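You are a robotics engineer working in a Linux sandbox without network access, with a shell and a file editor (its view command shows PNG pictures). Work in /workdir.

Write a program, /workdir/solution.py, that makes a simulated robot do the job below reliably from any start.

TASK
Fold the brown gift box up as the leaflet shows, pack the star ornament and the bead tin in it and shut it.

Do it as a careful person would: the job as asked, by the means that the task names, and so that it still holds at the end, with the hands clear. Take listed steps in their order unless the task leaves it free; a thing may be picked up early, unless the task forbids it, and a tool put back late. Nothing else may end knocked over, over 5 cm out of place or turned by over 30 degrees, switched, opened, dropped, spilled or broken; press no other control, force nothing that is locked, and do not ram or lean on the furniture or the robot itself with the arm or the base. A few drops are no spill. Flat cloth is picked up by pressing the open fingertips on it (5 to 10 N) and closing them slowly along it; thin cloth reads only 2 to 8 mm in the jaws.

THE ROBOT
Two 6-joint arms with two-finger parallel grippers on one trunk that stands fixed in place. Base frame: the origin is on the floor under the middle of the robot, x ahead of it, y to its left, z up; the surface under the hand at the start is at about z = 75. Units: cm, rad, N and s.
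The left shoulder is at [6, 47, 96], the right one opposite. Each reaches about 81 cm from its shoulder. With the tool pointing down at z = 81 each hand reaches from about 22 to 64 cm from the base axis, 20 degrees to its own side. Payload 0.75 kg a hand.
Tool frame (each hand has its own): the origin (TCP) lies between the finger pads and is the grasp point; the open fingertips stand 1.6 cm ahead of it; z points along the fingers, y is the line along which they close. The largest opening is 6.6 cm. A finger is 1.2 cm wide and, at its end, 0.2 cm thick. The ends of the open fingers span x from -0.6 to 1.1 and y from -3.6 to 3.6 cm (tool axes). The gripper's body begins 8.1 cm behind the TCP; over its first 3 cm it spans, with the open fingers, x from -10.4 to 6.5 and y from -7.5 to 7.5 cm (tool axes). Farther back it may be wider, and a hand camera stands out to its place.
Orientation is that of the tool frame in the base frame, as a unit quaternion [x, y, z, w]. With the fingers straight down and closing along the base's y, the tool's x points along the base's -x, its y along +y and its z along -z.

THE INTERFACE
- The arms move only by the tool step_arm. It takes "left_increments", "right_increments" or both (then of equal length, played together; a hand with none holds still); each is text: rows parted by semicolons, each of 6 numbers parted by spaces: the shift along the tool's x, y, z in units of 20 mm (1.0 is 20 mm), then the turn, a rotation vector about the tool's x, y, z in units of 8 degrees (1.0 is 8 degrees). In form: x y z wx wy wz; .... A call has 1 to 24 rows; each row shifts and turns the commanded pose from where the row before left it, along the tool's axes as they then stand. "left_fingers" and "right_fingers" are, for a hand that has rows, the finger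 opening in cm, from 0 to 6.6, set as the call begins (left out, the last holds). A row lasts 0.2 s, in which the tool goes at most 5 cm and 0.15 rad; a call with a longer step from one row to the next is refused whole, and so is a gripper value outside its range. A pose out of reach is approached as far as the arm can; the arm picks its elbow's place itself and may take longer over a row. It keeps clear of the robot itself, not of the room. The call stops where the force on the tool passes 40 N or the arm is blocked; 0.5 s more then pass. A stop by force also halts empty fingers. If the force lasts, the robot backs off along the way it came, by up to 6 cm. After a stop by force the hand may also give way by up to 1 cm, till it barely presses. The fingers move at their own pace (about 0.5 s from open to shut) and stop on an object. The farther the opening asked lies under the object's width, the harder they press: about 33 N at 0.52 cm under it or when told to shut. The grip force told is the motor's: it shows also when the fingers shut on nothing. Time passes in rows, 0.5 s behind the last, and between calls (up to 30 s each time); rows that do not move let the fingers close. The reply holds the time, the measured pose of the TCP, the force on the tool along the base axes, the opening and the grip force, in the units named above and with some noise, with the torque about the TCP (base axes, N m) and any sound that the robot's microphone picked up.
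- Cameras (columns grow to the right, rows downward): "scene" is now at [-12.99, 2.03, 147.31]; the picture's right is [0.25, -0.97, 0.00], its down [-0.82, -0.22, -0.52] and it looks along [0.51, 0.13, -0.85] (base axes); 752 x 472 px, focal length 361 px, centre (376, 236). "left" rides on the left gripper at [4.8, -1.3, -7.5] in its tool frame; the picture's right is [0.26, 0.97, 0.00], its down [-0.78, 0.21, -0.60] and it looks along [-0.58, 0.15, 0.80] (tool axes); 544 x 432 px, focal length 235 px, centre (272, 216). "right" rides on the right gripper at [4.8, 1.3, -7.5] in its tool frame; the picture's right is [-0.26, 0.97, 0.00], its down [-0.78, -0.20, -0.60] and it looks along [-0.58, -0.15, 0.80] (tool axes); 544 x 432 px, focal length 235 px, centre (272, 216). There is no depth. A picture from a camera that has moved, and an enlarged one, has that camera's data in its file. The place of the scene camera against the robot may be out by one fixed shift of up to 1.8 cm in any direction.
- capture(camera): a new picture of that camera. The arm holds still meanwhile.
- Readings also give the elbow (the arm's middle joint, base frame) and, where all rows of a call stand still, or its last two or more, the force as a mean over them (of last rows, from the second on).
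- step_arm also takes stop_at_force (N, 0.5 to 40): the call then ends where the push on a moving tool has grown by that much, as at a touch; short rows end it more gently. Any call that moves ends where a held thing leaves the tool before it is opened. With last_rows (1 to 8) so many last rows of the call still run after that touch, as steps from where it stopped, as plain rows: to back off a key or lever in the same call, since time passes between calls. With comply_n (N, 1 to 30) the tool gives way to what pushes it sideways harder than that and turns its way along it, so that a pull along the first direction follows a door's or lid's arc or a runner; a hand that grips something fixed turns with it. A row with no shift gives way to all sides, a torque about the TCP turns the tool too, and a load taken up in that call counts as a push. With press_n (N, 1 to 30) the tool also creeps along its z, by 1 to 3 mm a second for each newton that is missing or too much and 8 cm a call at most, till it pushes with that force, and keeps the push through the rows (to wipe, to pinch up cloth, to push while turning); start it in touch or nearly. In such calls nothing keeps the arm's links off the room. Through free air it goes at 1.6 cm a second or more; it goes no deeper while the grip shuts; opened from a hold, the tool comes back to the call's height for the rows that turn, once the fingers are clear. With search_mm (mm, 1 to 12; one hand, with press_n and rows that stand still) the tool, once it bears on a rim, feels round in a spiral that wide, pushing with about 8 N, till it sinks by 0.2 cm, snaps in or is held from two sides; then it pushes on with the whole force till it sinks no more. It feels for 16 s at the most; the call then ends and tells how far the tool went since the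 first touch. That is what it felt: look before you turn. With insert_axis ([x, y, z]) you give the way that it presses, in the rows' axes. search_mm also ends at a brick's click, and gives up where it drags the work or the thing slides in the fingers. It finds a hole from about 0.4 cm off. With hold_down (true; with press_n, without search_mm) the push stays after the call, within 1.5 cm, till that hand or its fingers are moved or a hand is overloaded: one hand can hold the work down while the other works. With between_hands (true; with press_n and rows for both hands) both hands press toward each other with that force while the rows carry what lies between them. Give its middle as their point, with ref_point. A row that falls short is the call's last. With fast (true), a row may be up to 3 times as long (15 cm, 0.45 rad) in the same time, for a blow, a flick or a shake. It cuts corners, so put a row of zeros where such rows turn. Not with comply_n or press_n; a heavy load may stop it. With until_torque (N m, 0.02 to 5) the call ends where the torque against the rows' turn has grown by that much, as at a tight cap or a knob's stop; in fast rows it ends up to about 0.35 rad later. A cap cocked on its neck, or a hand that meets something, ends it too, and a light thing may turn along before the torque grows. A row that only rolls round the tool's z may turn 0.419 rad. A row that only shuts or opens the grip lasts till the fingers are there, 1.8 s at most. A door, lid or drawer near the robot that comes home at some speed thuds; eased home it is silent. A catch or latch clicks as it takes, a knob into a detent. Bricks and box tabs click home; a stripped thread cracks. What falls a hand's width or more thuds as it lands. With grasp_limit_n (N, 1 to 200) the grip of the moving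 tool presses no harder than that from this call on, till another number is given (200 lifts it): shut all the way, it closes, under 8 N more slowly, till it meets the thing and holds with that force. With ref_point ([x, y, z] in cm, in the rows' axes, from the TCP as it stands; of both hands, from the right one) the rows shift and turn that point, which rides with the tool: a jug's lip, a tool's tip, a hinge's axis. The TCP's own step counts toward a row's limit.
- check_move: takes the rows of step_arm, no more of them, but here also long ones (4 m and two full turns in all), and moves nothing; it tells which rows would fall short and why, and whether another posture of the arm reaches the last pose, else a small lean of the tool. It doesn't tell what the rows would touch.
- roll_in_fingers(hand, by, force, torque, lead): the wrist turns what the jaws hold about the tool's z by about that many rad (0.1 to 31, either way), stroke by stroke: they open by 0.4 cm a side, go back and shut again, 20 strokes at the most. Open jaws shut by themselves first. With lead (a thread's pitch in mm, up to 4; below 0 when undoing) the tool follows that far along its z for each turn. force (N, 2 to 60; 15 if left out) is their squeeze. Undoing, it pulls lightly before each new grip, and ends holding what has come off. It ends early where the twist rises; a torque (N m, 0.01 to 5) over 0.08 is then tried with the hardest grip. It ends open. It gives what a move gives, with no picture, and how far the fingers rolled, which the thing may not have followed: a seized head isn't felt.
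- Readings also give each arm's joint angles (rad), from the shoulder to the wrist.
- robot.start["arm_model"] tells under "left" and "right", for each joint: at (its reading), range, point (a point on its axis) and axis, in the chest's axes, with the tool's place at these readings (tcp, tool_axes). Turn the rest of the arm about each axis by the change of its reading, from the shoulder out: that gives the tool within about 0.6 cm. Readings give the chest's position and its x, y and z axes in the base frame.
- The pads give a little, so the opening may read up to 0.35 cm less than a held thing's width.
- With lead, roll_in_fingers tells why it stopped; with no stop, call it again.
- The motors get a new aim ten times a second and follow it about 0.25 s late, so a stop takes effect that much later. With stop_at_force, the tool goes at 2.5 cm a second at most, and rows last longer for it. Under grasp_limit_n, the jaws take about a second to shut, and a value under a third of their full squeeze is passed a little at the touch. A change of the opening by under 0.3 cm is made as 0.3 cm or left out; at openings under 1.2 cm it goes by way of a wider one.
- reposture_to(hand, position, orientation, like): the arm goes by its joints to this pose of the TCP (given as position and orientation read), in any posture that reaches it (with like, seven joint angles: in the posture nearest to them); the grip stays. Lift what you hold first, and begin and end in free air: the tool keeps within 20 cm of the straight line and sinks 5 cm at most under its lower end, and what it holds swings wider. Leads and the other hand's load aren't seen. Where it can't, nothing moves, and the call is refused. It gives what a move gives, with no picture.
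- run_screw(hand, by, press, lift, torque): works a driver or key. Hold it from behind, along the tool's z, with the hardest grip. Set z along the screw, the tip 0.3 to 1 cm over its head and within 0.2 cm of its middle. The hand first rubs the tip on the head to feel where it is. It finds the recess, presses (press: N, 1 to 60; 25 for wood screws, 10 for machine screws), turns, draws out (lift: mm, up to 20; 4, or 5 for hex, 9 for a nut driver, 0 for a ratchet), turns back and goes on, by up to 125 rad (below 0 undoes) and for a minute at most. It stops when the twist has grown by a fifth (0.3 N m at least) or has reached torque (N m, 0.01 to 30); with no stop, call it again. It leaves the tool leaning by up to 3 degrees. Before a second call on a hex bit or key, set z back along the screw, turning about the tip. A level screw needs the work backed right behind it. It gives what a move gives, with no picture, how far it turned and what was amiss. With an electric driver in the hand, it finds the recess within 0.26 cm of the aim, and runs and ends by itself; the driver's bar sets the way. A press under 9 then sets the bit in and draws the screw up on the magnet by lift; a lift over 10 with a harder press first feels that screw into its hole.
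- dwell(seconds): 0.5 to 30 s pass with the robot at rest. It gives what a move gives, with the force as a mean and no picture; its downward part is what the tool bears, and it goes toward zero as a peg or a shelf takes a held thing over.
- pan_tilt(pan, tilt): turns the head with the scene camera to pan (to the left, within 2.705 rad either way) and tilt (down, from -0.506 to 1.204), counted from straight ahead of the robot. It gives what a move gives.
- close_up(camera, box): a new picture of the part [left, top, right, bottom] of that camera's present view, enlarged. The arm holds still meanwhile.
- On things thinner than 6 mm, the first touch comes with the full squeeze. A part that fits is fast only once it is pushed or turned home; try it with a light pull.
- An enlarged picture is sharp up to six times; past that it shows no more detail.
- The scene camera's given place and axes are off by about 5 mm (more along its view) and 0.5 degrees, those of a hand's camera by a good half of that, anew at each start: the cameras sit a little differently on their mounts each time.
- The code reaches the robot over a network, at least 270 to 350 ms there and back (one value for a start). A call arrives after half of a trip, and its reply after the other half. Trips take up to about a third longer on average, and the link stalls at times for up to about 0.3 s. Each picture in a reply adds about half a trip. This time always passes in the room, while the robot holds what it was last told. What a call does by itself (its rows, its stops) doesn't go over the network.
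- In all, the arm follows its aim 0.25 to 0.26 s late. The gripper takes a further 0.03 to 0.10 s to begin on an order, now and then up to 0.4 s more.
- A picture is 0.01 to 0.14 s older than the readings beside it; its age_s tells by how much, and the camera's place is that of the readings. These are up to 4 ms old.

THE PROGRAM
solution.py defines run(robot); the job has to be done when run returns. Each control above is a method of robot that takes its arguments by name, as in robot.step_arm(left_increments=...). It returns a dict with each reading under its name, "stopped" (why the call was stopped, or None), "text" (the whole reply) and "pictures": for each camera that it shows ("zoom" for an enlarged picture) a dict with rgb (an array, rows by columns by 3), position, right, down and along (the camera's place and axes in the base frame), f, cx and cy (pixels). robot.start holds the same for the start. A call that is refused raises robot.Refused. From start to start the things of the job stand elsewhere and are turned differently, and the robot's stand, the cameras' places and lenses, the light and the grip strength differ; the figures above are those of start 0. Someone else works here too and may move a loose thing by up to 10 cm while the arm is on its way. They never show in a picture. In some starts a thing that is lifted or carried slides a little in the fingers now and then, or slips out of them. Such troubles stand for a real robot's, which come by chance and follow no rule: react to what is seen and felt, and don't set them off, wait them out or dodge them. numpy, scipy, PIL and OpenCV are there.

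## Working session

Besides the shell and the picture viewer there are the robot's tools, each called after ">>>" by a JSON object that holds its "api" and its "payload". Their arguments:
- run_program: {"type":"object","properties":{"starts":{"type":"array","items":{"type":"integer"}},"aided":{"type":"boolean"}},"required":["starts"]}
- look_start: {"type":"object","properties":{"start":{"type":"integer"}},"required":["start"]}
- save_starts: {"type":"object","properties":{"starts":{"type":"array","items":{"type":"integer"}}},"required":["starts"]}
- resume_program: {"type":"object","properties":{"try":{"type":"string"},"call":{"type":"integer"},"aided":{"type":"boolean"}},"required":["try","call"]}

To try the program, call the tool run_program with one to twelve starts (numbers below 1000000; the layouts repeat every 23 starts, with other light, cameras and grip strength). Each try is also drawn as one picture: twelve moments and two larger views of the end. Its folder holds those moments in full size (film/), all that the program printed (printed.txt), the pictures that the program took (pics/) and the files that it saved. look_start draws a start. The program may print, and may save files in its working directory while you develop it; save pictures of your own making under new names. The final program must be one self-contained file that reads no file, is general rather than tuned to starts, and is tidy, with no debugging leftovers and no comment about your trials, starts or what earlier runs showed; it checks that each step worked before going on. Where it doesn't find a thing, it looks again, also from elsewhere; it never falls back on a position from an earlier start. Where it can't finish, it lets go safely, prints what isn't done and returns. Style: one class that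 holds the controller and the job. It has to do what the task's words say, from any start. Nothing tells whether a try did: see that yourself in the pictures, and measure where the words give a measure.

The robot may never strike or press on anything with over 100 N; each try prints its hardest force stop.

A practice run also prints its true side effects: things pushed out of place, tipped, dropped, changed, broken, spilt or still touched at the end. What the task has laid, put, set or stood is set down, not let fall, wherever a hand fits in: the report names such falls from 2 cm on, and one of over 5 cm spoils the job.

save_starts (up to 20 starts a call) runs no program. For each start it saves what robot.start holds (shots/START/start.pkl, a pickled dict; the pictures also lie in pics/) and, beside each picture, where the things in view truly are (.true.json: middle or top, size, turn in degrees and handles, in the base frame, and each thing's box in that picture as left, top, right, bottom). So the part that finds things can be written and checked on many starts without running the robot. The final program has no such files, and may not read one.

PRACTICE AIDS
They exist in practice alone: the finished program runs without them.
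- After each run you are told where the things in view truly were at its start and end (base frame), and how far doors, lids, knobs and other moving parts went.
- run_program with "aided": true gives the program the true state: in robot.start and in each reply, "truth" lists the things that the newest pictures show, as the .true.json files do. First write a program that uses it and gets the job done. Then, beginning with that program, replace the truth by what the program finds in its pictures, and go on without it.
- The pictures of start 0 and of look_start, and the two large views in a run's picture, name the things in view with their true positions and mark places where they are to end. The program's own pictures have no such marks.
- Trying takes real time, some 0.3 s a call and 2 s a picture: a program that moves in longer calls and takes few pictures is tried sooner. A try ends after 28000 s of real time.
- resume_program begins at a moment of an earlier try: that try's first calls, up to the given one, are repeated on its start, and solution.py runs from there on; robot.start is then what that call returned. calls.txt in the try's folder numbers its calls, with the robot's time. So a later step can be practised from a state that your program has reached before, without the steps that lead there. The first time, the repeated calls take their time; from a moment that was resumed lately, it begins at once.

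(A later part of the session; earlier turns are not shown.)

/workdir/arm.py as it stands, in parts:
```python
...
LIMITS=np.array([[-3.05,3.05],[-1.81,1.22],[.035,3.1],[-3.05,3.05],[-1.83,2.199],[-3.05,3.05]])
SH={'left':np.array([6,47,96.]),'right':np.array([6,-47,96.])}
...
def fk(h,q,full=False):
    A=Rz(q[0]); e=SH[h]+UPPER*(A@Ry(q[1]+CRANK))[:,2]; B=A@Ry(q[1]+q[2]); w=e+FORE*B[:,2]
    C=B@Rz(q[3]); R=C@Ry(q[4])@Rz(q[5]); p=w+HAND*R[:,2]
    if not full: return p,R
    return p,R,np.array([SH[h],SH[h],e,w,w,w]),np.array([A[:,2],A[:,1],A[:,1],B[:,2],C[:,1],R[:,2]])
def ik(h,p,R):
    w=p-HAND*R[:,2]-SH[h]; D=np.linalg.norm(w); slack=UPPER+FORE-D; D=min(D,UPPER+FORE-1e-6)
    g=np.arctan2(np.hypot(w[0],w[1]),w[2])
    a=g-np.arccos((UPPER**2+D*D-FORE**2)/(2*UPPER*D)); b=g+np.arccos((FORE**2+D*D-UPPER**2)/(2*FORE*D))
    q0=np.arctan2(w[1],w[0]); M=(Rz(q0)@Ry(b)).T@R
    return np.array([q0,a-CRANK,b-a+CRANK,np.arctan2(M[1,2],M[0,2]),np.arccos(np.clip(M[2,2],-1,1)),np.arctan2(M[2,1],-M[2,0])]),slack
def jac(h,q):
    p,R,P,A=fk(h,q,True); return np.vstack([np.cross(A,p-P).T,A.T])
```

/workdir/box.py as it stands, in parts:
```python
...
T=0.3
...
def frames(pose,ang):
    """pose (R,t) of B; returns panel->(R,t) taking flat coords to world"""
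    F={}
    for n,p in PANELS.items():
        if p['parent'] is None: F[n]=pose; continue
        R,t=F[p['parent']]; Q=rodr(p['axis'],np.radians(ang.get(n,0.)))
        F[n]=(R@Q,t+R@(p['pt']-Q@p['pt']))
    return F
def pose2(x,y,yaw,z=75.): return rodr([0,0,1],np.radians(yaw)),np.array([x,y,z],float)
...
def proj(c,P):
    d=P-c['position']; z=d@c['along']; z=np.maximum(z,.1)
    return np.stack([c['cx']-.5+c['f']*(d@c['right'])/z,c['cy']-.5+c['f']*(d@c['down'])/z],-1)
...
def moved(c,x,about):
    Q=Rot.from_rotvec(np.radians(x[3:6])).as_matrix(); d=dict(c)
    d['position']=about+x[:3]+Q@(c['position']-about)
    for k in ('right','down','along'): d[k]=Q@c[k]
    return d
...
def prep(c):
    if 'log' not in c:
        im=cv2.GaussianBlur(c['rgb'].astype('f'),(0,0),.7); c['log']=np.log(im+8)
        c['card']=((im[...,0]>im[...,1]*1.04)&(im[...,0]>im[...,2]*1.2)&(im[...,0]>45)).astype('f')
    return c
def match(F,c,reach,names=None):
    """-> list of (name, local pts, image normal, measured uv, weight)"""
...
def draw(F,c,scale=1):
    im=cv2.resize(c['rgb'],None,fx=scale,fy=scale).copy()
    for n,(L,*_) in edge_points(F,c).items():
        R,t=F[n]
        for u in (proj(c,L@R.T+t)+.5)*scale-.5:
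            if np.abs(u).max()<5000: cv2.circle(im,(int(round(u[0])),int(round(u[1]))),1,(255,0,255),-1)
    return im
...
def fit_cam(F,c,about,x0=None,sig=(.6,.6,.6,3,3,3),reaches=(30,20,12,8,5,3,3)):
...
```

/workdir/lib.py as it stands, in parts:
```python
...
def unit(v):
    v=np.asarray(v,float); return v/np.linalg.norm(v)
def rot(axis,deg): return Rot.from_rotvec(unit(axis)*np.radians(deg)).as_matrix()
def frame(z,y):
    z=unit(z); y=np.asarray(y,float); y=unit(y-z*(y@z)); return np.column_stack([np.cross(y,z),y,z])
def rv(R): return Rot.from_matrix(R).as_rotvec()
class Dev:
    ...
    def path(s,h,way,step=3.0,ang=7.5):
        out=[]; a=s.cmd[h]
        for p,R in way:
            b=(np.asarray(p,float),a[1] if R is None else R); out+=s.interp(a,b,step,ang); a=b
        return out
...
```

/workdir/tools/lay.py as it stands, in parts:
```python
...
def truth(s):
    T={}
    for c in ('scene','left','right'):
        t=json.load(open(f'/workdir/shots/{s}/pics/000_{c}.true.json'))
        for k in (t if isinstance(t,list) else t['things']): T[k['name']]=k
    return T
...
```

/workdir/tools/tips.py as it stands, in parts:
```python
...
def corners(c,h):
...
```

```bash
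cd /workdir
cat > lib2.py <<'E'
import numpy as np, cv2, pickle
from scipy.spatial.transform import Rotation as Rot
from scipy.optimize import least_squares
import arm, box as BX
from tools.tips import corners
from lib import unit, rot, frame, rv
np.set_printoptions(precision=2,suppress=True,linewidth=200)
HANDS=('left','right')
KP=np.array([95,230,180,55,80,20.])*100
UP=np.array([0,0,1.])
def exp(w): return Rot.from_rotvec(w).as_matrix()
class Short(Exception): pass
class Dev:
    def __init__(s,robot):
        s.r=robot; s.last=robot.start
        s.cmd={h:s.read(h) for h in HANDS}; s.q={h:s.joints(h) for h in HANDS}
        s.dir={h:np.zeros(6) for h in HANDS}; s.bias={h:np.zeros(6) for h in HANDS}
        s.load={h:np.zeros(3) for h in HANDS}
        s.err={h:np.zeros(6) for h in HANDS}; s.mount={}; s.ang={}; s.truth={}; s.log=[]
    def read(s,h): return np.array(s.last[h+'_position'],float), Rot.from_quat(s.last[h+'_orientation']).as_matrix()
    def joints(s,h): return arm.ik(h,*s.read(h))[0]
    def force(s,h): return np.array(s.last[h+'_ft_force'])
    def opening(s,h): return s.last[h+'_opening']
    def to_true(s,h,p,R): e=s.err[h]; return p+e[:3],exp(np.radians(e[3:]))@R
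    def to_read(s,h,p,R): e=s.err[h]; return p-e[:3],exp(-np.radians(e[3:]))@R
    def true(s,h): return s.to_true(h,*s.read(h))
    def goal(s,h): return s.to_true(h,*arm.fk(h,s.q[h]))
    def band(s,h,q):
        p,R=arm.fk(h,q); return np.array([4,.25*np.hypot(*(p-arm.SH[h])[:2]),7.5,3,2,6])*1e-3
    def plan(s,h,way,step,turn):
        """way: list of (p,R[,F]) true poses -> list of (q,F)"""
        out=[]; p0,R0=arm.fk(h,s.q[h]); F0=s.load[h]; q0=s.q[h]
        for w in way:
            p,R=s.to_read(h,np.asarray(w[0],float),w[1]); F=np.asarray(w[2],float) if len(w)>2 else np.zeros(3)
            a=rv(R0.T@R); n=max(1,int(np.ceil(max(np.linalg.norm(p-p0)/step,np.degrees(np.linalg.norm(a))/turn,np.linalg.norm(F-F0)/6)-.05)))
            for k in range(1,n+1):
                f=k/n; q,slack=arm.ik(h,p0+(p-p0)*f,R0@exp(a*f))
                if slack<.3 or (q<arm.LIMITS[:,0]+.03).any() or (q>arm.LIMITS[:,1]-.03).any() or np.abs(q-q0).max()>1: raise Short(f'{h} {q} slack {slack} p {p}')
                out.append((q,F0+(F-F0)*f)); q0=q
            p0,R0,F0=p,R,F
        return out
    def commands(s,h,plan):
        out=[]
        for q,F in plan:
            d=q-s.q[h]; tau=arm.jac(h,q)[:3].T@F/KP; b=s.band(h,q)
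            s.dir[h]=np.clip(s.dir[h]+d/.002,-1,1); s.q[h]=q; s.load[h]=F
            w=np.clip(np.abs(tau)/b,0,1)
            pose=arm.fk(h,q-s.bias[h]+tau+b*(s.dir[h]*(1-w*(np.abs(d)<.002))))
            out.append(pose)
        return out
    def send(s,paths,fingers,**kw):
        n=max(len(v) for v in paths.values()); ok=True
        for i in range(0,n,24):
            a=dict(kw)
            for h,v in paths.items():
                rows=[]
                for q,Q in (v+[v[-1]]*n)[i:min(n,i+24)]:
                    p,R=s.cmd[h]; rows.append(' '.join('%.5f'%x for x in np.r_[R.T@(q-p)/2,np.degrees(rv(R.T@Q))/8])); s.cmd[h]=q,Q
                a[h+'_increments']=';'.join(rows)
                if fingers.get(h) is not None: a[h+'_fingers']=fingers[h]
            s.last=s.r.step_arm(**a)
            extra=[l for l in s.last['text'].split('\n') if not l.startswith(('time_s','left_','right_','chest','head pan','left joints','right joints'))]
            if extra: print('TEXT',extra)
            if s.last['stopped'] or 'out of reach' in s.last['text']:
                for h in paths: s.cmd[h]=s.read(h); s.q[h]=s.joints(h); s.dir[h]*=0; s.load[h]=np.zeros(3)
                return False
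        return True
    def move(s,ways,fingers={},step=3.,turn=6.5,free=False,wait=0,**kw):
        q0={h:s.q[h] for h in ways}
        plans={h:s.plan(h,w,step,turn) for h,w in ways.items()}
        ok=s.send({h:s.commands(h,p+[p[-1]]*wait) for h,p in plans.items()},fingers,**kw)
        if ok and free:
            for h in ways: s.bias[h]=s.bias[h]+.7*(s.joints(h)-s.q[h])
        return ok
    def go(s,h,*way,f=None,**kw): return s.move({h:way},{h:f},**kw)
    def grip(s,h,f,rows=3,**kw): return s.send({h:[s.cmd[h]]*rows},{h:f},**kw)
    def miss(s,h,tip=(0,0,1.6)):
        p,R=s.read(h); q,Q=arm.fk(h,s.q[h]); return p+R@tip-q-Q@tip
    def settle(s,h,*way,tol=.15,**kw):
        s.go(h,*way,free=True,**kw)
        for k in range(3):
            if np.linalg.norm(s.miss(h))<tol: break
            s.go(h,way[-1],free=True)
    # ---- vision
    def pic(s,cam,name=None,box=None):
        r=s.r.capture(camera=cam) if box is None else s.r.close_up(camera=cam,box=[int(b) for b in box])
        p=r['pictures'][cam if box is None else 'zoom']; s.last=dict(s.last,**{k:v for k,v in r.items() if k!='pictures'})
        if 'truth' in r: s.truth={t['name'].replace('brown gift box','').strip() or 'box':t for t in r['truth']}
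        if name: cv2.imwrite(name+'.png',p['rgb'][...,::-1])
        return p
    def calib(s,h,c):
        g=1 if h=='right' else -1
        right=np.array([-.2565*g,.9665,0]); along=unit([-.5765,-.153*g,.8027]); right=unit(right-along*(right@along))
        cam=dict(position=np.array([4.82,1.29*g,-7.45]),right=right,along=along,down=np.cross(along,right),f=c['f'],cx=c['cx'],cy=c['cy'])
        u=corners(c,h)
        if h=='left': u[:,0]=543-u[:,0]
        P=np.array([(.9,-3.33*g,1.6),(-.15,-3.33*g,1.6),(.92,3.33*g,1.6),(-.15,3.33*g,1.6)])
        r=least_squares(lambda t:(BX.proj(dict(cam,position=t),P)-u).ravel(),cam['position'],loss='soft_l1')
        cam['position']=r.x; s.mount[h]=cam
    def handpic(s,h,name=None):
        c=s.pic(h,name); p,R=s.read(h); m=s.mount[h]
        c=dict(c,position=p+R@m['position'],right=R@m['right'],down=R@m['down'],along=R@m['along'])
        dark=(cv2.GaussianBlur(c['rgb'],(0,0),1).max(2)<55).astype(np.uint8)
        c['mask']=cv2.dilate(cv2.morphologyEx(dark,cv2.MORPH_OPEN,np.ones((13,13))),np.ones((9,9))).astype('f')
        return c
    N={'right side':'sideR','left side':'sideL','right front ear':'fearR','left front ear':'fearL','right back ear':'bearR','left back ear':'bearL','front wall':'front','wall top':'top','inner wall':'inner','back wall':'back','lid':'lid','lid flap':'flap','right lid wing':'wingR','left lid wing':'wingL'}
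    def absorb(s):
        a={s.N[k]:t['now'] for k,t in s.truth.items() if k in s.N}; s.ang.update(a); return a
    def setbox(s):
        t=s.truth['box']; s.B=BX.pose2(*t['centre'][:2],t['yaw']-180)
    def angles(s,tag='',cam='scene',name=None):
        s.pic(cam,name); a=s.absorb(); b=s.truth.get('box',{})
        print(tag,'box',b.get('centre'),b.get('yaw'),b.get('tilt'),{k:v for k,v in a.items() if abs(v)>1})
    def locate(s,h,name=None,**kw):
        c=s.handpic(h); p,R=s.read(h); s.absorb()
        if 'box' in s.truth: s.setbox()
        F=BX.frames(s.B,s.ang)
        x,i=BX.fit_cam(F,c,p,s.err[h],**kw); s.err[h]=x
        if name: cv2.imwrite(name+'.png',BX.draw(F,BX.moved(c,x,p))[...,::-1])
        return x,i
    def W(s,p): return s.B[0]@np.asarray(p,float)+s.B[1]
    def V(s,v): return s.B[0]@np.asarray(v,float)
    def at(s,pB,RB,tip,F=(0,0,0)):
        R=s.B[0]@RB; return s.W(pB)-R@np.asarray(tip,float),R,s.V(F)
    def tipB(s,h,tip):
        p,R=s.true(h); return s.B[0].T@(p+R@np.asarray(tip)-s.B[1])
E
cat > solution.py <<'E'
import sys; sys.path.insert(0,'/workdir')
from lib2 import *
def run(robot):
    d=Dev(robot); rng=np.random.default_rng(1); log=[]
    for k in HANDS: d.calib(k,robot.start['pictures'][k])
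    d.angles(); d.setbox(); DOWN=frame([0,0,-1],[0,1,0])
    for h,o,g in (('right','left',1),('left','right',-1)):
        d.go(o,([28,38*g,108],DOWN),free=True)
        n=0
        while n<22:
            pB=np.array([rng.uniform(-10,10),rng.uniform(-22,8) if h=='right' else rng.uniform(-4,16),rng.uniform(4,9)])
            R=rot([0,1,0],rng.uniform(-15,40)*rng.choice([1,-1]))@rot([1,0,0],rng.uniform(-10,35)*g)@rot([0,0,1],rng.choice([0,90*g,-90*g]))@DOWN
            w=d.at(pB,R,[0,0,1.6])
            if (w[0]-20*w[1][:,2])[0]<24: continue
            try: d.plan(h,[w],3,6.5)
            except Short: continue
            d.go(h,w,free=True); m=d.miss(h); x,i=d.locate(h); n+=1
            print(h,'miss',m,'err',x,i['inl'],i['n'],i['sd'])
            log.append((h,d.joints(h),d.dir[h].copy(),x,i,m))
    pickle.dump(log,open('log.pkl','wb'))
E
```

```text
(no output)
```

>>> {"api": "run_program", "payload": {"starts": [0,20], "aided": true}}

```text
start 0: the program ran to its end; ended at 196 s after 96 calls; force stops 0; side effects: none; picture: runs/016_start0/film.png
truly, at the start (base frame, cm): brown gift box middle [42.7, -3.7, 75.1], turned 168.0 degrees; star ornament middle [35.1, 19.8, 76.4], turned -58.0 degrees; brown gift box inside top [42.7, -3.9, 75.3], turned 168.0 degrees; bead tin middle [43.7, 23.2, 76.4], turned -68.0 degrees; brown gift box right back ear middle [30.6, -12.1, 75.1], turned to 0.0 degrees (shut 90.0, open 0.0); ornament board middle [39.5, 21.5, 75.3], turned -68.0 degrees; brown gift box right side middle [32.7, -1.6, 75.1], turned to -0.0 degrees (shut 90.0, open 0.0); brown gift box right front ear middle [35.0, 8.9, 75.1], turned to -0.0 degrees (shut 90.0, open 0.0); brown gift box back wall middle [40.5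, -14.2, 75.1], turned to -0.0 degrees (shut 90.0, open 0.0); brown gift box inner wall middle [46.1, 12.4, 75.1], turned to 0.0 degrees (shut 90.0, open 0.0); brown gift box right lid wing middle [29.4, -22.6, 75.1], turned to 0.0 degrees (shut 90.0, open 0.0); brown gift box wall top middle [45.5, 9.6, 75.1], turned to -0.0 degrees (shut 90.0, open 0.0); brown gift box front wall middle [44.9, 6.8, 75.1], turned to -0.0 degrees (shut 90.0, open 0.0); folded yellow t-shirt middle [40.0, 41.5, 78.1], turned -89.0 degrees; brown gift box lid middle [38.4, -24.2, 75.1], turned to 0.0 degrees (shut 90.0, open 0.0); folded red t-shirt middle [41.0, 41.9, 76.0], turned -91.0 degrees
truly, at the end (base frame, cm): brown gift box middle [42.7, -3.7, 75.1], turned 168.0 degrees; star ornament middle [35.1, 19.8, 76.4], turned -58.0 degrees; brown gift box inside top [42.7, -3.9, 75.3], turned 168.0 degrees; bead tin middle [43.7, 23.2, 76.4], turned -68.0 degrees; brown gift box wall top middle [45.5, 9.6, 75.1], turned to -0.0 degrees (shut 90.0, open 0.0); brown gift box front wall middle [44.9, 6.8, 75.1], turned to -0.0 degrees (shut 90.0, open 0.0); brown gift box inner wall middle [46.1, 12.4, 75.1], turned to 0.0 degrees (shut 90.0, open 0.0); brown gift box left front ear middle [54.9, 4.7, 75.1], turned to -0.0 degrees (shut 90.0, open 0.0); brown gift box right front ear middle [35.0, 8.9, 75.1], turned to -0.0 degrees (shut 90.0, open 0.0); brown gift box left side middle [52.7, -5.8, 75.1], turned to -0.0 degrees (shut 90.0, open 0.0); ornament board middle [39.5, 21.5, 75.3], turned -68.0 degrees; brown gift box right side middle [32.7, -1.6, 75.1], turned to -0.0 degrees (shut 90.0, open 0.0); brown gift box back wall middle [40.5, -14.2, 75.1], turned to -0.0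 degrees (shut 90.0, open 0.0); brown gift box left back ear middle [50.5, -16.3, 75.1], turned to 0.0 degrees (shut 90.0, open 0.0); brown gift box right back ear middle [30.6, -12.1, 75.1], turned to 0.0 degrees (shut 90.0, open 0.0); paint dabber middle [39.0, -39.5, 78.9], turned 90.0 degrees
truly, parts that move: brown gift box right back ear turns from 90 (shut) to 0 (open) degrees: 0 at the start, 0 to 0 on the way, 0 at the end; brown gift box right side turns from 90 (shut) to 0 (open) degrees: -0 at the start, -0 to -0 on the way, -0 at the end; brown gift box right front ear turns from 90 (shut) to 0 (open) degrees: -0 at the start, -0 to -0 on the way, -0 at the end; brown gift box back wall turns from 90 (shut) to 0 (open) degrees: -0 at the start, -0 to -0 on the way, -0 at the end; brown gift box inner wall turns from 90 (shut) to 0 (open) degrees: 0 at the start, 0 to 0 on the way, 0 at the end; brown gift box right lid wing turns from 90 (shut) to 0 (open) degrees: 0 at the start, 0 to 0 on the way, 0 at the end; brown gift box wall top turns from 90 (shut) to 0 (open) degrees: -0 at the start, -0 to -0 on the way, -0 at the end; brown gift box front wall turns from 90 (shut) to 0 (open) degrees: -0 at the start, -0 to -0 on the way, -0 at the end
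] 156 160 [0.07 0.1  0.17 0.28 0.74 0.36]
left miss [-0.34  0.18 -0.86] err [-0.2  -0.01 -0.42  2.24  0.4  -0.83] 332 347 [0.04 0.03 0.02 0.08 0.14 0.09]
left miss [ 0.16 -0.31  0.05] err [ 0.06  0.27 -0.35  2.48 -0.46 -0.33] 421 439 [0.04 0.02 0.05 0.1  0.15 0.07]
left miss [ 0.17  0.11 -0.09] err [ 0.2   0.42 -0.23  1.41 -0.31 -0.05] 156 156 [0.08 0.04 0.04 0.17 0.32 0.27]
left miss [ 0.17  0.15 -0.04] err [-0.02  0.23 -0.31  2.54 -0.14 -0.43] 337 353 [0.03 0.02 0.02 0.06 0.13 0.07]
left miss [ 0.04 -0.12 -0.08] err [ 0.11  0.41 -0.37  1.36  0.12 -0.35] 173 176 [0.05 0.07 0.1  0.31 0.24 0.13]
left miss [-0.14 -0.23  0.02] err [-0.05  0.29 -0.27  2.81  0.01 -0.9 ] 338 355 [0.04 0.02 0.06 0.12 0.19 0.08]
left miss [-0.15  0.21  0.27] err [-0.21  0.25 -0.38  1.6   0.61 -1.29] 291 319 [0.03 0.1  0.06 0.14 0.15 0.09]
left miss [-0.18 -0.   -0.33] err [ 0.47  0.26 -0.04  1.56 -0.93  0.03] 198 200 [0.03 0.05 0.06 0.23 0.21 0.23]
left miss [ 0.01 -0.02 -0.13] err [-0.25  0.37 -0.23  2.68 -0.42 -1.35] 127 134 [0.12 0.23 0.17 0.47 0.92 0.29]
left miss [ 0.15 -0.1   0.12] err [ 0.24  0.42 -0.26  2.53 -0.35  0.02] 287 289 [0.02 0.04 0.04 0.14 0.15 0.07]
left miss [-0.01 -0.12 -0.33] err [ 0.3   0.44 -0.2   2.58 -0.82  0.19] 206 207 [0.05 0.03 0.05 0.27 0.35 0.15]
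left miss [-0.37  0.22 -0.16] err [ 0.21  0.21 -0.16  0.99 -0.59  0.09] 181 181 [0.08 0.12 0.13 0.22 0.44 0.2 ]
left miss [0.02 0.61 0.21] err [-0.39 -0.23 -0.48  0.33  1.01 -1.63] 182 184 [0.07 0.03 0.03 0.19 0.39 0.15]
left miss [-0.39 -0.27  0.05] err [-0.28 -0.13 -0.52  1.73  0.46 -1.37] 212 214 [0.06 0.03 0.04 0.09 0.32 0.12]
left miss [-0.18 -0.24  0.06] err [-0.01  0.31 -0.39  2.73 -0.25 -0.49] 308 327 [0.04 0.03 0.03 0.09 0.16 0.08]
left miss [ 0.02  0.07 -0.02] err [-0.18  0.16 -0.55  2.05  0.51 -0.95] 279 295 [0.03 0.03 0.04 0.11 0.15 0.07]
left miss [-0.02 -0.23 -0.11] err [ 0.17  0.11 -0.43  1.42 -0.76 -0.11] 220 224 [0.06 0.08 0.06 0.21 0.37 0.19]
left miss [ 0.28  0.2  -0.06] err [ 0.04  0.33 -0.33  2.79 -0.62 -0.33] 184 202 [0.06 0.02 0.05 0.14 0.19 0.13]
left miss [-0.2   0.01 -0.03] err [ 0.43  0.3  -0.11  1.85 -1.53  0.02] 359 385 [0.02 0.02 0.04 0.09 0.12 0.06]
left miss [0.14 0.2  0.05] err [-0.17  0.11 -0.4   1.59  0.13 -0.44] 272 294 [0.03 0.02 0.04 0.1  0.14 0.1 ]
left miss [-0.12 -0.05  0.15] err [-0.22  0.04 -0.41  1.84  1.04 -1.21] 256 280 [0.02 0.03 0.04 0.12 0.14 0.06]
left miss [-0.11  0.08 -0.02] err [-0.3  -0.56 -0.33 -0.28  0.55 -1.77] 170 171 [0.1  0.06 0.04 0.38 0.53 0.23]

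start 20: the program crashed; ended at 206 s after 95 calls; force stops 0; side effects: none; picture: runs/016_start20/film.png
truly, at the start (base frame, cm): brown gift box middle [45.8, -7.6, 75.1], turned -180.0 degrees; star ornament middle [43.2, 19.6, 76.4], turned -85.0 degrees; brown gift box inside top [45.8, -7.8, 75.3], turned -180.0 degrees; bead tin middle [52.4, 18.8, 76.4], turned -95.0 degrees; ornament board middle [48.0, 19.2, 75.3], turned -95.0 degrees; brown gift box inner wall middle [45.7, 8.9, 75.1], turned to 0.0 degrees (shut 90.0, open 0.0); brown gift box wall top middle [45.7, 6.0, 75.1], turned to -0.0 degrees (shut 90.0, open 0.0); brown gift box right front ear middle [35.5, 3.1, 75.1], turned to -0.0 degrees (shut 90.0, open 0.0); brown gift box front wall middle [45.7, 3.1, 75.1], turned to -0.0 degrees (shut 90.0, open 0.0); folded yellow t-shirt middle [40.0, 36.5, 78.1], turned -89.0 degrees; brown gift box right back ear middle [35.6, -18.3, 75.1], turned to 0.0 degrees (shut 90.0, open 0.0); brown gift box right side middle [35.6, -7.7, 75.1], turned to -0.0 degrees (shut 90.0, open 0.0); folded red t-shirt middle [41.0, 36.9, 76.0], turned -91.0 degrees; brown gift box back wall middle [45.8, -18.3, 75.1], turned to -0.0 degrees (shut 90.0, open 0.0); brown gift box left front ear middle [55.9, 3.2, 75.1], turned to -0.0 degrees (shut 90.0, open 0.0); brown gift box right lid wing middle [36.7, -28.9, 75.1], turned to 0.0 degrees (shut 90.0, open 0.0)
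truly, at the end (base frame, cm): brown gift box middle [45.8, -7.6, 75.1], turned -180.0 degrees; brown gift box inside top [45.8, -7.8, 75.3], turned -180.0 degrees; bead tin middle [52.4, 18.8, 76.4], turned -95.0 degrees; brown gift box right side middle [35.6, -7.7, 75.1], turned to -0.0 degrees (shut 90.0, open 0.0); brown gift box right front ear middle [35.5, 3.1, 75.1], turned to -0.0 degrees (shut 90.0, open 0.0); brown gift box right back ear middle [35.6, -18.3, 75.1], turned to 0.0 degrees (shut 90.0, open 0.0); brown gift box front wall middle [45.7, 3.1, 75.1], turned to -0.0 degrees (shut 90.0, open 0.0); brown gift box wall top middle [45.7, 6.0, 75.1], turned to -0.0 degrees (shut 90.0, open 0.0); brown gift box back wall middle [45.8, -18.3, 75.1], turned to -0.0 degrees (shut 90.0, open 0.0); brown gift box inner wall middle [45.7, 8.9, 75.1], turned to 0.0 degrees (shut 90.0, open 0.0); brown gift box left side middle [56.0, -7.6, 75.1], turned to -0.0 degrees (shut 90.0, open 0.0); brown gift box right lid wing middle [36.7, -28.9, 75.1], turned to 0.0 degrees (shut 90.0, open 0.0); brown gift box left front ear middle [55.9, 3.2, 75.1], turned to -0.0 degrees (shut 90.0, open 0.0); brown gift box left back ear middle [56.0, -18.2, 75.1], turned to 0.0 degrees (shut 90.0, open 0.0); brown gift box lid middle [45.9, -28.5, 75.1], turned to 0.0 degrees (shut 90.0, open 0.0); ornament board middle [48.0, 19.2, 75.3], turned -95.0 degrees
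truly, parts that move: brown gift box inner wall turns from 90 (shut) to 0 (open) degrees: 0 at the start, 0 to 0 on the way, 0 at the end; brown gift box wall top turns from 90 (shut) to 0 (open) degrees: -0 at the start, -0 to -0 on the way, -0 at the end; brown gift box right front ear turns from 90 (shut) to 0 (open) degrees: -0 at the start, -0 to -0 on the way, -0 at the end; brown gift box front wall turns from 90 (shut) to 0 (open) degrees: -0 at the start, -0 to -0 on the way, -0 at the end; brown gift box right back ear turns from 90 (shut) to 0 (open) degrees: 0 at the start, 0 to 0 on the way, 0 at the end; brown gift box right side turns from 90 (shut) to 0 (open) degrees: -0 at the start, -0 to -0 on the way, -0 at the end; brown gift box back wall turns from 90 (shut) to 0 (open) degrees: -0 at the start, -0 to -0 on the way, -0 at the end; brown gift box left front ear turns from 90 (shut) to 0 (open) degrees: -0 at the start, -0 to -0 on the way, -0 at the end
33 0.28 0.16]
left miss [-0.04 -0.25  0.27] err [ 0.37 -0.18  0.73 -3.37  1.27 -0.67] 379 411 [0.03 0.02 0.05 0.1  0.14 0.08]
left miss [ 0.02  0.22 -0.19] err [ 0.67  0.42  0.39 -1.1   1.36  0.03] 309 330 [0.02 0.06 0.03 0.1  0.12 0.08]
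left miss [ 0.17  0.   -0.08] err [ 0.16  0.57  0.03 -0.68  3.27 -0.22] 189 195 [0.02 0.05 0.06 0.25 0.18 0.25]
left miss [ 0.05  0.02 -0.08] err [ 0.48  0.37  1.02 -2.67  1.68 -0.92] 166 183 [0.07 0.22 0.09 0.23 0.26 0.18]
left miss [-0.18  0.19  0.01] err [ 0.72  0.67  0.15 -1.18  0.88  0.57] 152 154 [0.06 0.03 0.03 0.32 0.4  0.15]
left miss [-0.03 -0.    0.  ] err [ 0.64  0.25  0.4  -1.86  0.59 -0.1 ] 215 216 [0.08 0.03 0.05 0.09 0.34 0.14]
left miss [ 0.01 -0.11 -0.03] err [ 0.18  0.04  0.74 -2.73  1.99 -1.32] 311 324 [0.05 0.02 0.04 0.1  0.16 0.08]
left miss [0.07 0.23 0.06] err [ 0.39  0.17  0.43 -2.22  1.43 -0.35] 254 260 [0.03 0.03 0.05 0.1  0.2  0.08]
left miss [-0.11 -0.13 -0.16] err [-0.02  0.45 -0.16 -0.56  3.66 -1.13] 368 391 [0.02 0.02 0.03 0.07 0.12 0.06]
left miss [-0.1   0.29  0.09] err [ 0.36  0.45  0.21 -0.9   1.88  0.3 ] 337 363 [0.03 0.02 0.04 0.08 0.14 0.09]
left miss [-0.12  0.12 -0.43] err [ 0.69  0.34  0.5  -1.9   1.37 -0.05] 257 264 [0.02 0.03 0.04 0.08 0.15 0.07]
left miss [0.09 0.24 0.33] err [ 0.95  0.6   0.27 -2.01  0.13  1.02] 156 157 [0.07 0.06 0.04 0.43 0.34 0.18]
left miss [-3.35 -1.06 -1.  ] err [-0.07  0.42  0.44 -1.28  3.2  -1.32] 186 192 [0.03 0.1  0.07 0.19 0.21 0.09]
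Traceback (most recent call last):
  File "solution.py", line 17, in run
    d.go(h,w,free=True); m=d.miss(h); x,i=d.locate(h); n+=1
    ~~~~^^^^^^^^^^^^^^^
  File "/workdir/lib2.py", line 75, in go
    def go(s,h,*way,f=None,**kw): return s.move({h:way},{h:f},**kw)
                                         ~~~~~~^^^^^^^^^^^^^^^^^^^^
  File "/workdir/lib2.py", line 71, in move
    ok=s.send({h:s.commands(h,p+[p[-1]]*wait) for h,p in plans.items()},fingers,**kw)
  File "/workdir/lib2.py", line 61, in send
    s.last=s.r.step_arm(**a)
           ~~~~~~~~~~~~^^^^^
Refused: row 1 steps farther than a row can; nothing moved
```

```bash
cd /workdir; tail -12 runs/016_start20/calls.txt | cut -c1-300; python - <<'E'
import pickle,numpy as np,arm
np.set_printoptions(precision=2,suppress=True,linewidth=200)
L=pickle.load(open('runs/016_start0/log.pkl','rb'))
for h in ('left','right'):
    A=[l for l in L if l[0]==h]
    Y=np.array([l[3] for l in A]); SD=np.array([l[4]['sd'] for l in A])+np.r_[.04,.04,.04,.1,.1,.1]
    print(h,'const resid',Y.std(0), 'miss',np.array([l[5] for l in A]).std(0))
    def design(l,parts):
        q=l[1]; J=arm.jac(h,q); J[3:]*=180/np.pi; p,R,P,Ax=arm.fk(h,q,True); M=[];S=[]
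        if 'joint' in parts: M.append(J); S+=[.03]*6
        if 'base' in parts: M.append(np.eye(6)[:,:3]); S+=[.3]*3
        if 'tool' in parts: M.append(np.block([[R,0*R],[0*R,R]])); S+=[.3]*3+[2]*3
        if 'dir' in parts: M.append(J*l[2]); S+=[.005]*6
        if 'grav' in parts:
            c=p-10*R[:,2]; g=np.array([np.cross(c-P[i],[0,0,-1])@Ax[i] for i in range(6)])/30
            M.append(J*g); S+=[.02]*6
        return np.hstack(M),np.array(S)
    for parts in (['joint'],['tool'],['base','tool'],['joint','tool'],['joint','base','tool'],['joint','base','tool','dir'],['joint','base','tool','grav'],['joint','base','tool','dir','grav']):
        D=np.array([design(l,parts)[0] for l in A]); S=design(A[0],parts)[1]
        M=(D/SD[:,:,None]).reshape(-1,D.shape[2]); y=(Y/SD).ravel()
        x=np.linalg.solve(M.T@M+np.diag(1/S**2),M.T@y); r=Y-D@x
        print(parts,'rms',np.sqrt((r**2).mean(0)),'chi',np.sqrt(((r/SD)**2).mean()).round(2)); print('     ',np.where(S<.05,x*1e3,x))
E
```

```text
83 181.1 s capture
84 185.5 s step_arm
85 185.8 s capture
86 188.0 s step_arm
87 188.3 s capture
88 192.6 s step_arm
89 192.9 s capture
90 196.7 s step_arm
91 197.0 s capture
92 203.0 s step_arm
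93 204.5 s step_arm
94 204.9 s capture
left const resid [0.24 0.24 0.13 0.79 0.64 0.59] miss [0.18 0.21 0.23]
['joint'] rms [0.08 0.16 0.11 0.4  0.36 0.18] chi 1.34
      [ -4.67  11.41 -13.83  35.78  21.99 -19.3 ]
['tool'] rms [0.26 0.28 0.13 1.36 1.2  0.54] chi 3.36
      [ 0.16  0.14  0.29 -0.62  1.7   0.28]
['base', 'tool'] rms [0.24 0.18 0.14 1.36 1.2  0.54] chi 3.16
      [ 0.01  0.27  0.04  0.05  0.07  0.42 -0.62  1.7   0.28]
['joint', 'tool'] rms [0.06 0.12 0.08 0.22 0.28 0.17] chi 0.91
      [-4.04  6.49 -7.6  32.92 19.66 -7.35 -0.13  0.03  0.1  -0.18  0.46 -0.57]
['joint', 'base', 'tool'] rms [0.04 0.06 0.06 0.17 0.29 0.14] chi 0.6
      [-10.64  -4.13   9.91  32.49  14.93  -9.35   0.53  -0.02   0.01  -0.09   0.02   0.17  -0.19   0.36  -0.73]
['joint', 'base', 'tool', 'dir'] rms [0.04 0.07 0.06 0.17 0.28 0.11] chi 0.54
      [-10.5   -1.45   7.73  31.62  14.55  -9.13   0.49  -0.01   0.06  -0.09   0.02   0.15  -0.19   0.37  -0.71  -0.16  -0.2    0.79   1.9    0.7    0.7 ]
['joint', 'base', 'tool', 'grav'] rms [0.04 0.06 0.06 0.16 0.29 0.15] chi 0.59
      [-10.83   2.96  -1.54  33.25  14.6   -9.49   0.52   0.     0.03  -0.09   0.02   0.16  -0.18   0.37  -0.74   0.    -3.29  10.83  -9.27  -4.23   0.  ]
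['joint', 'base', 'tool', 'dir', 'grav'] rms [0.04 0.07 0.05 0.17 0.28 0.11] chi 0.53
      [-10.59  -0.15  -2.24  32.17  14.13  -9.25   0.5   -0.     0.06  -0.08   0.02   0.16  -0.17   0.39  -0.72  -0.13  -0.17   0.91   1.82   0.93   0.73   0.    -0.92  10.89  -4.44  -2.72   0.  ]
right const resid [0.2  0.25 0.27 0.73 0.66 0.62] miss [0.26 0.23 0.22]
['joint'] rms [0.16 0.13 0.18 0.52 0.78 0.35] chi 1.21
      [ 20.26   5.26  -3.68 -45.84 -12.56  24.31]
['tool'] rms [0.35 0.43 0.3  1.45 1.79 0.81] chi 3.53
      [ 0.02  0.23  0.28  0.76  0.44 -1.26]
['base', 'tool'] rms [0.2  0.25 0.26 1.45 1.79 0.81] chi 3.06
      [-0.23  0.54 -0.44 -0.01 -0.05 -0.22  0.76  0.44 -1.26]
['joint', 'tool'] rms [0.13 0.14 0.17 0.51 0.81 0.36] chi 1.09
      [ 19.62  -1.18   2.19 -44.09 -14.18   9.55  -0.08   0.02   0.19   0.23   0.17   0.74]
['joint', 'base', 'tool'] rms [0.08 0.1  0.18 0.42 0.71 0.34] chi 0.83
      [  7.61   2.82   4.28 -44.15 -17.44   4.27  -0.35   0.59   0.16  -0.04  -0.02   0.07   0.05   0.12   0.33]
['joint', 'base', 'tool', 'dir'] rms [0.07 0.1  0.16 0.4  0.71 0.38] chi 0.73
      [  8.1   -1.55   7.15 -44.7  -16.77   4.96  -0.3    0.62   0.    -0.05  -0.04   0.03   0.05   0.13   0.38   0.46   2.     1.18   2.17   1.42   0.89]
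['joint', 'base', 'tool', 'grav'] rms [0.09 0.09 0.19 0.42 0.7  0.34] chi 0.81
      [  7.96  -1.35  -2.62 -44.97 -17.84   4.67  -0.3    0.62   0.08  -0.04  -0.02   0.07   0.04   0.14   0.36   0.     0.21  12.08  -2.1   -4.46   0.  ]
['joint', 'base', 'tool', 'dir', 'grav'] rms [0.07 0.1  0.15 0.4  0.7  0.38] chi 0.7
      [  7.91   7.33  -6.45 -44.93 -17.73   4.93  -0.32   0.63   0.07  -0.05  -0.03   0.07   0.03   0.12   0.38   0.49   2.37   1.68   2.31   1.59   0.78   0.    -5.45  16.1    4.07  -0.98   0.  ]
```

```bash
cd /workdir
python - <<'E'
s=open('/workdir/lib2.py').read()
s=s.replace("s.err={h:np.zeros(6) for h in HANDS};","s.x=np.zeros(44); s.P=np.diag(np.r_[np.tile(np.r_[.012,.01,.01,.04,.03,.03,.35,.35,.3,.008,.008,.008],2),np.full(20,1e-4)]**2);")
a=s.index("    def to_true"); b=s.index("    def band")
s=s[:a]+'''    def cal(s,h): i=12*HANDS.index(h); return s.x[i:i+6],s.x[i+6:i+9],s.x[i+9:i+12]
    def fk(s,h,q): dq,t,_=s.cal(h); p,R=arm.fk(h,q+dq); return p+t,R
    def ik(s,h,p,R): dq,t,_=s.cal(h); q,slack=arm.ik(h,p-t,R); return q-dq,slack-0*UP[0]
    def true(s,h): return s.fk(h,s.joints(h))
    def goal(s,h): return s.fk(h,s.q[h])
'''+s[b:]
s=s.replace("p0,R0=arm.fk(h,s.q[h]); F0","p0,R0=s.goal(h); F0").replace("p,R=s.to_read(h,np.asarray(w[0],float),w[1]);","p,R=np.asarray(w[0],float),w[1];").replace("q,slack=arm.ik(h,p0+","q,slack=s.ik(h,p0+")
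s=s.replace("if slack<.3 or","if slack<.3 or q[2]<.2 or q[4]<.25 or").replace("s.bias[h]+.7*(s.joints(h)-s.q[h])","np.clip(s.bias[h]+.7*np.clip(s.joints(h)-s.q[h],-.02,.02),-.04,.04)")
a=s.index("    def handpic"); b=s.index("    N={")
s=s[:a]+'''    def handpic(s,h,name=None):
        c=s.pic(h,name); c=dict(c,hand=h,q=s.joints(h))
        dark=(cv2.GaussianBlur(c['rgb'],(0,0),1).max(2)<55).astype(np.uint8)
        c['mask']=cv2.dilate(cv2.morphologyEx(dark,cv2.MORPH_OPEN,np.ones((13,13))),np.ones((9,9))).astype('f')
        return BX.prep(c)
    def place(s,c):
        h=c['hand']; p,R=s.fk(h,c['q']); m=s.mount[h]; Q=R@exp(s.cal(h)[2])
        return dict(c,position=p+R@m['position'],right=Q@m['right'],down=Q@m['down'],along=Q@m['along'],tool=R)
'''+s[b:]
a=s.index("    def locate"); b=s.index("    def W(")
s=s[:a]+'''    def locate(s,h,name=None,reaches=(25,14,8,5,3)):
        """aided: box and angles from truth, arm calibration from picture"""
        c=s.handpic(h); s.absorb()
        if 'box' in s.truth: s.setbox()
        F=BX.frames(s.B,s.ang); i0=12*HANDS.index(h); idx=np.arange(i0,i0+12)
        x0=s.x[idx].copy(); P0=s.P[np.ix_(idx,idx)]+np.diag(np.r_[np.full(6,.001),np.full(3,.06),np.full(3,.001)]**2); I0=np.linalg.inv(P0)
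        for reach in reaches:
            M=BX.match(F,s.place(c),reach)
            W=np.vstack([L@F[n][0].T+F[n][1] for n,L,*_ in M]); N=np.vstack([m[2] for m in M]); U=np.vstack([m[3] for m in M])
            for it in range(2):
                k=s.place(c); r=((BX.proj(k,W)-U)*N).sum(1); d=W-k['position']; z=d@k['along']
                g=(N[:,:1]*k['right']+N[:,1:]*k['down']); G=k['f']/z[:,None]*(g-k['along']*((g*d).sum(1)/z)[:,None])
                dq,t,_=s.cal(h); _,_,Pj,Aj=arm.fk(h,c['q']+dq,True)
                J=-np.c_[np.stack([(G*np.cross(a,W-p-t)).sum(1) for p,a in zip(Pj,Aj)],1),G,np.stack([(G*np.cross(a,d)).sum(1) for a in k['tool'].T],1)]
                w=1/(1+(r/max(.6,reach/4))**2)/9
                H=J.T@(J*w[:,None])+I0; s.x[idx]-=np.linalg.solve(H,J.T@(w*r)+I0@(s.x[idx]-x0))
        s.P[np.ix_(idx,idx)]=np.linalg.inv(H)
        if name: cv2.imwrite(name+'.png',BX.draw(F,s.place(c))[...,::-1])
        return len(r),int((np.abs(r)<1).sum())
    def rec(s,tag,h):
        c=s.handpic(h); a=s.absorb(); b=s.truth.get('box',{})
        if b: s.setbox()
        print(tag,'box',b.get('centre'),b.get('yaw'),b.get('tilt'),{k:v for k,v in a.items() if abs(v)>1},'op',s.opening(h),s.last[h+'_grasp_force'],'miss',s.B[0].T@s.miss(h))
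        s.n=getattr(s,'n',0)+1; k=s.place(c)
        cv2.imwrite('r%02d.png'%s.n,c['rgb'][...,::-1])
        pickle.dump(dict(cam={a:k[a] for a in ('position','right','down','along','f','cx','cy','hand','q')},op=s.opening(h),ang=dict(s.ang),B=s.B,truth=s.truth,tag=tag,x=s.x.copy(),mount=s.mount[h]),open('r%02d.pkl'%s.n,'wb'))
'''+s[b:]
open('/workdir/lib2.py','w').write(s)
E
cat > solution.py <<'E'
import sys; sys.path.insert(0,'/workdir')
from lib2 import *
def run(robot):
    d=Dev(robot); h='right'
    for k in HANDS: d.calib(k,robot.start['pictures'][k])
    d.angles(); d.setbox(); DOWN=frame([0,0,-1],[0,1,0])
    d.go('left',([28,38,108],DOWN),free=True)
    def RR(a): return rot([0,1,0],-a)@frame([0,0,-1],[-1,0,0])
    inn=[.38,-3.33,1.6]; out=[.38,3.33,1.6]
    d.go(h,d.at([0,-8,10],DOWN,inn),free=True); print(d.locate(h))
    d.go(h,d.at([-5,-1,8],RR(-30),inn),free=True); print(d.locate(h))
    d.go(h,d.at([-6.8,-1,2],RR(2),inn),free=True); print(d.locate(h),d.x[12:24]*100)
    d.settle(h,d.at([-6.8,-1,1],RR(2),inn))
    Fz=(0,0,-12)
    d.go(h,d.at([-6.8,-1,.3],RR(2),inn),d.at([-6.8,-1,.3],RR(2),inn,Fz),step=.5); d.rec('down',h); print(d.force(h))
    d.grip(h,0,6,grasp_limit_n=10); d.rec('closed',h)
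    for a in (15,30,45):
        inn2=[.38,-d.opening(h)/2,1.6]; p=d.tipB(h,inn2); print(p)
        d.go(h,d.at([p[0],-1,.3+a*.012],RR(-a),inn2,Fz),f=0,grasp_limit_n=10); d.rec(a,h)
    d.grip(h,6.6); d.go(h,d.at([-6.5,-1,5],RR(-20),inn)); d.rec('up',h)
    t0=d.ang['sideR']; e=lambda t,r=5.12:np.array([-7.65-r*np.cos(np.radians(t)),0,.15+r*np.sin(np.radians(t))])
    d.go(h,d.at(e(t0)+[-.7,0,1],RR(10),out),free=True); d.locate(h)
    d.settle(h,d.at(e(t0)*[1,1,0]+[-.5,0,.3],RR(10),out)); d.rec('low',h)
    s0=e(t0)[2]-.3
    def P(t):
        a=e(t)-[0,0,s0]+np.array([-.17*0,0,0])+[np.tan(np.radians(10))*s0,0,0]
        b=e(t,3.8); w=np.clip((t-55)/40,0,1); return a*(1-w)+b*w
    t=t0
    for t1 in (40,60,80,100,120):
        d.go(h,*[d.at(P(x),RR(10*np.clip((120-x)/60,0,1)),out) for x in np.linspace(t,t1,4)]); t=t1; d.rec(t1,h)
    d.go(h,d.at(P(120)+[-2,0,5],RR(0),out)); d.rec('rel',h)
E
```

```text
(no output)
```

>>> {"api": "run_program", "payload": {"starts": [0], "aided": true}}

```text
start 0: the program crashed; ended at 31 s after 20 calls; force stops 0; side effects: gift box right side is still touched; picture: runs/017_start0/film.png
truly, at the start (base frame, cm): brown gift box middle [42.7, -3.7, 75.1], turned 168.0 degrees; star ornament middle [35.1, 19.8, 76.4], turned -58.0 degrees; brown gift box inside top [42.7, -3.9, 75.3], turned 168.0 degrees; bead tin middle [43.7, 23.2, 76.4], turned -68.0 degrees; brown gift box right back ear middle [30.6, -12.1, 75.1], turned to 0.0 degrees (shut 90.0, open 0.0); ornament board middle [39.5, 21.5, 75.3], turned -68.0 degrees; brown gift box right side middle [32.7, -1.6, 75.1], turned to -0.0 degrees (shut 90.0, open 0.0); brown gift box right front ear middle [35.0, 8.9, 75.1], turned to -0.0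 degrees (shut 90.0, open 0.0); brown gift box back wall middle [40.5, -14.2, 75.1], turned to -0.0 degrees (shut 90.0, open 0.0); brown gift box inner wall middle [46.1, 12.4, 75.1], turned to 0.0 degrees (shut 90.0, open 0.0); brown gift box right lid wing middle [29.4, -22.6, 75.1], turned to 0.0 degrees (shut 90.0, open 0.0); brown gift box wall top middle [45.5, 9.6, 75.1], turned to -0.0 degrees (shut 90.0, open 0.0); brown gift box front wall middle [44.9, 6.8, 75.1], turned to -0.0 degrees (shut 90.0, open 0.0); folded yellow t-shirt middle [40.0, 41.5, 78.1], turned -89.0 degrees; brown gift box lid middle [38.4, -24.2, 75.1], turned to 0.0 degrees (shut 90.0, open 0.0); folded red t-shirt middle [41.0, 41.9, 76.0], turned -91.0 degrees
truly, at the end (base frame, cm): brown gift box middle [42.5, -3.7, 75.1], turned 168.0 degrees; star ornament middle [35.1, 19.8, 76.4], turned -58.0 degrees; brown gift box inside top [42.5, -3.9, 75.3], turned 168.0 degrees; bead tin middle [43.7, 23.2, 76.4], turned -68.0 degrees; brown gift box right side middle [32.9, -1.7, 76.5], turned to 32.3 degrees (shut 90.0, open 0.0); brown gift box right back ear middle [30.8, -12.2, 76.5], turned to 0.0 degrees (shut 90.0, open 0.0); brown gift box right front ear middle [35.1, 8.8, 76.5], turned to -0.0 degrees (shut 90.0, open 0.0); brown gift box back wall middle [40.3, -14.2, 75.2], turned to 0.1 degrees (shut 90.0, open 0.0); brown gift box front wall middle [44.7, 6.8, 75.2], turned to 0.1 degrees (shut 90.0, open 0.0); brown gift box wall top middle [45.3, 9.6, 75.2], turned to -0.0 degrees (shut 90.0, open 0.0); brown gift box left side middle [52.5, -5.8, 75.2], turned to -0.0 degrees (shut 90.0, open 0.0); brown gift box inner wall middle [45.9, 12.4, 75.2], turned to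 -0.0 degrees (shut 90.0, open 0.0); brown gift box right lid wing middle [29.2, -22.6, 75.2], turned to 0.0 degrees (shut 90.0, open 0.0); brown gift box left back ear middle [50.3, -16.2, 75.2], turned to 0.0 degrees (shut 90.0, open 0.0); brown gift box lid middle [38.3, -24.2, 75.2], turned to -0.1 degrees (shut 90.0, open 0.0); brown gift box left front ear middle [54.7, 4.7, 75.2], turned to -0.0 degrees (shut 90.0, open 0.0)
truly, parts that move: brown gift box right back ear turns from 90 (shut) to 0 (open) degrees: 0 at the start, 0 to 0 on the way, 0 at the end; brown gift box right side turns from 90 (shut) to 0 (open) degrees: -0 at the start, -0 to 32.3 on the way, 32.3 at the end; brown gift box right front ear turns from 90 (shut) to 0 (open) degrees: -0 at the start, -0 to -0 on the way, -0 at the end; brown gift box back wall turns from 90 (shut) to 0 (open) degrees: -0 at the start, -0 to 0.1 on the way, 0.1 at the end; brown gift box inner wall turns from 90 (shut) to 0 (open) degrees: 0 at the start, 0 to 0 on the way, -0 at the end; brown gift box right lid wing turns from 90 (shut) to 0 (open) degrees: 0 at the start, 0 to 0 on the way, 0 at the end; brown gift box wall top turns from 90 (shut) to 0 (open) degrees: -0 at the start, -0 to -0 on the way, -0 at the end; brown gift box front wall turns from 90 (shut) to 0 (open) degrees: -0 at the start, -0 to 0.1 on the way, 0.1 at the end
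 box [42.7, -3.7, 75.1] 168.0 0 {}
(156, 151)
(208, 203)
(204, 178) [  1.25   0.21   0.08  -4.18  -1.14   1.73  -6.23  30.09 -14.62  -0.12   0.04  -0.15]
down box [42.7, -3.7, 75.1] 168.0 0 {} op 6.59 0.1 miss [-0.01  0.06 -0.06]
[-0.1  0.3  9.9]
closed box [42.5, -3.7, 75.1] 168.0 0 {} op 5.42 8.9 miss [-0.01  0.03 -0.06]
[-7.24 -0.92  0.24]
15 box [42.5, -3.7, 75.1] 168.0 0 {'sideR': 18.2} op 5.23 7.7 miss [-0.03  0.06 -0.2 ]
[-7.36 -0.93  0.31]
30 box [42.5, -3.7, 75.1] 168.0 0 {'sideR': 32.3} op 4.76 10.0 miss [-0.2   0.06 -0.41]
[-7.75 -0.93  0.39]
Traceback (most recent call last):
  File "solution.py", line 19, in run
    d.go(h,d.at([p[0],-1,.3+a*.012],RR(-a),inn2,Fz),f=0,grasp_limit_n=10); d.rec(a,h)
    ~~~~^^^^^^^^^^^^^^^^^^^^^^^^^^^^^^^^^^^^^^^^^^^^^^^^^^^^^^^^^^^^^^^^^
  File "/workdir/lib2.py", line 76, in go
    def go(s,h,*way,f=None,**kw): return s.move({h:way},{h:f},**kw)
                                         ~~~~~~^^^^^^^^^^^^^^^^^^^^
  File "/workdir/lib2.py", line 71, in move
    plans={h:s.plan(h,w,step,turn) for h,w in ways.items()}
             ~~~~~~^^^^^^^^^^^^^^^
  File "/workdir/lib2.py", line 39, in plan
    if slack<.3 or q[2]<.2 or q[4]<.25 or (q<arm.LIMITS[:,0]+.03).any() or (q>arm.LIMITS[:,1]-.03).any() or np.abs(q-q0).max()>1: raise Short(f'{h} {q} slack {slack} p {p}')
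                                                                                                                                  ^^^^^^^^^^^^^^^^^^^^^^^^^^^^^^^^^^^^^^^^^^^
lib2.Short: right [ 0.76  1.2   0.65  0.68  1.76 -0.64] slack 1.5912879477269826 p [34.25 -2.58 78.65]
```

```bash
cd /workdir; sed -i 's/for a in (15,30,45):/for a in (18,36):/' solution.py
```

```text
(no output)
```

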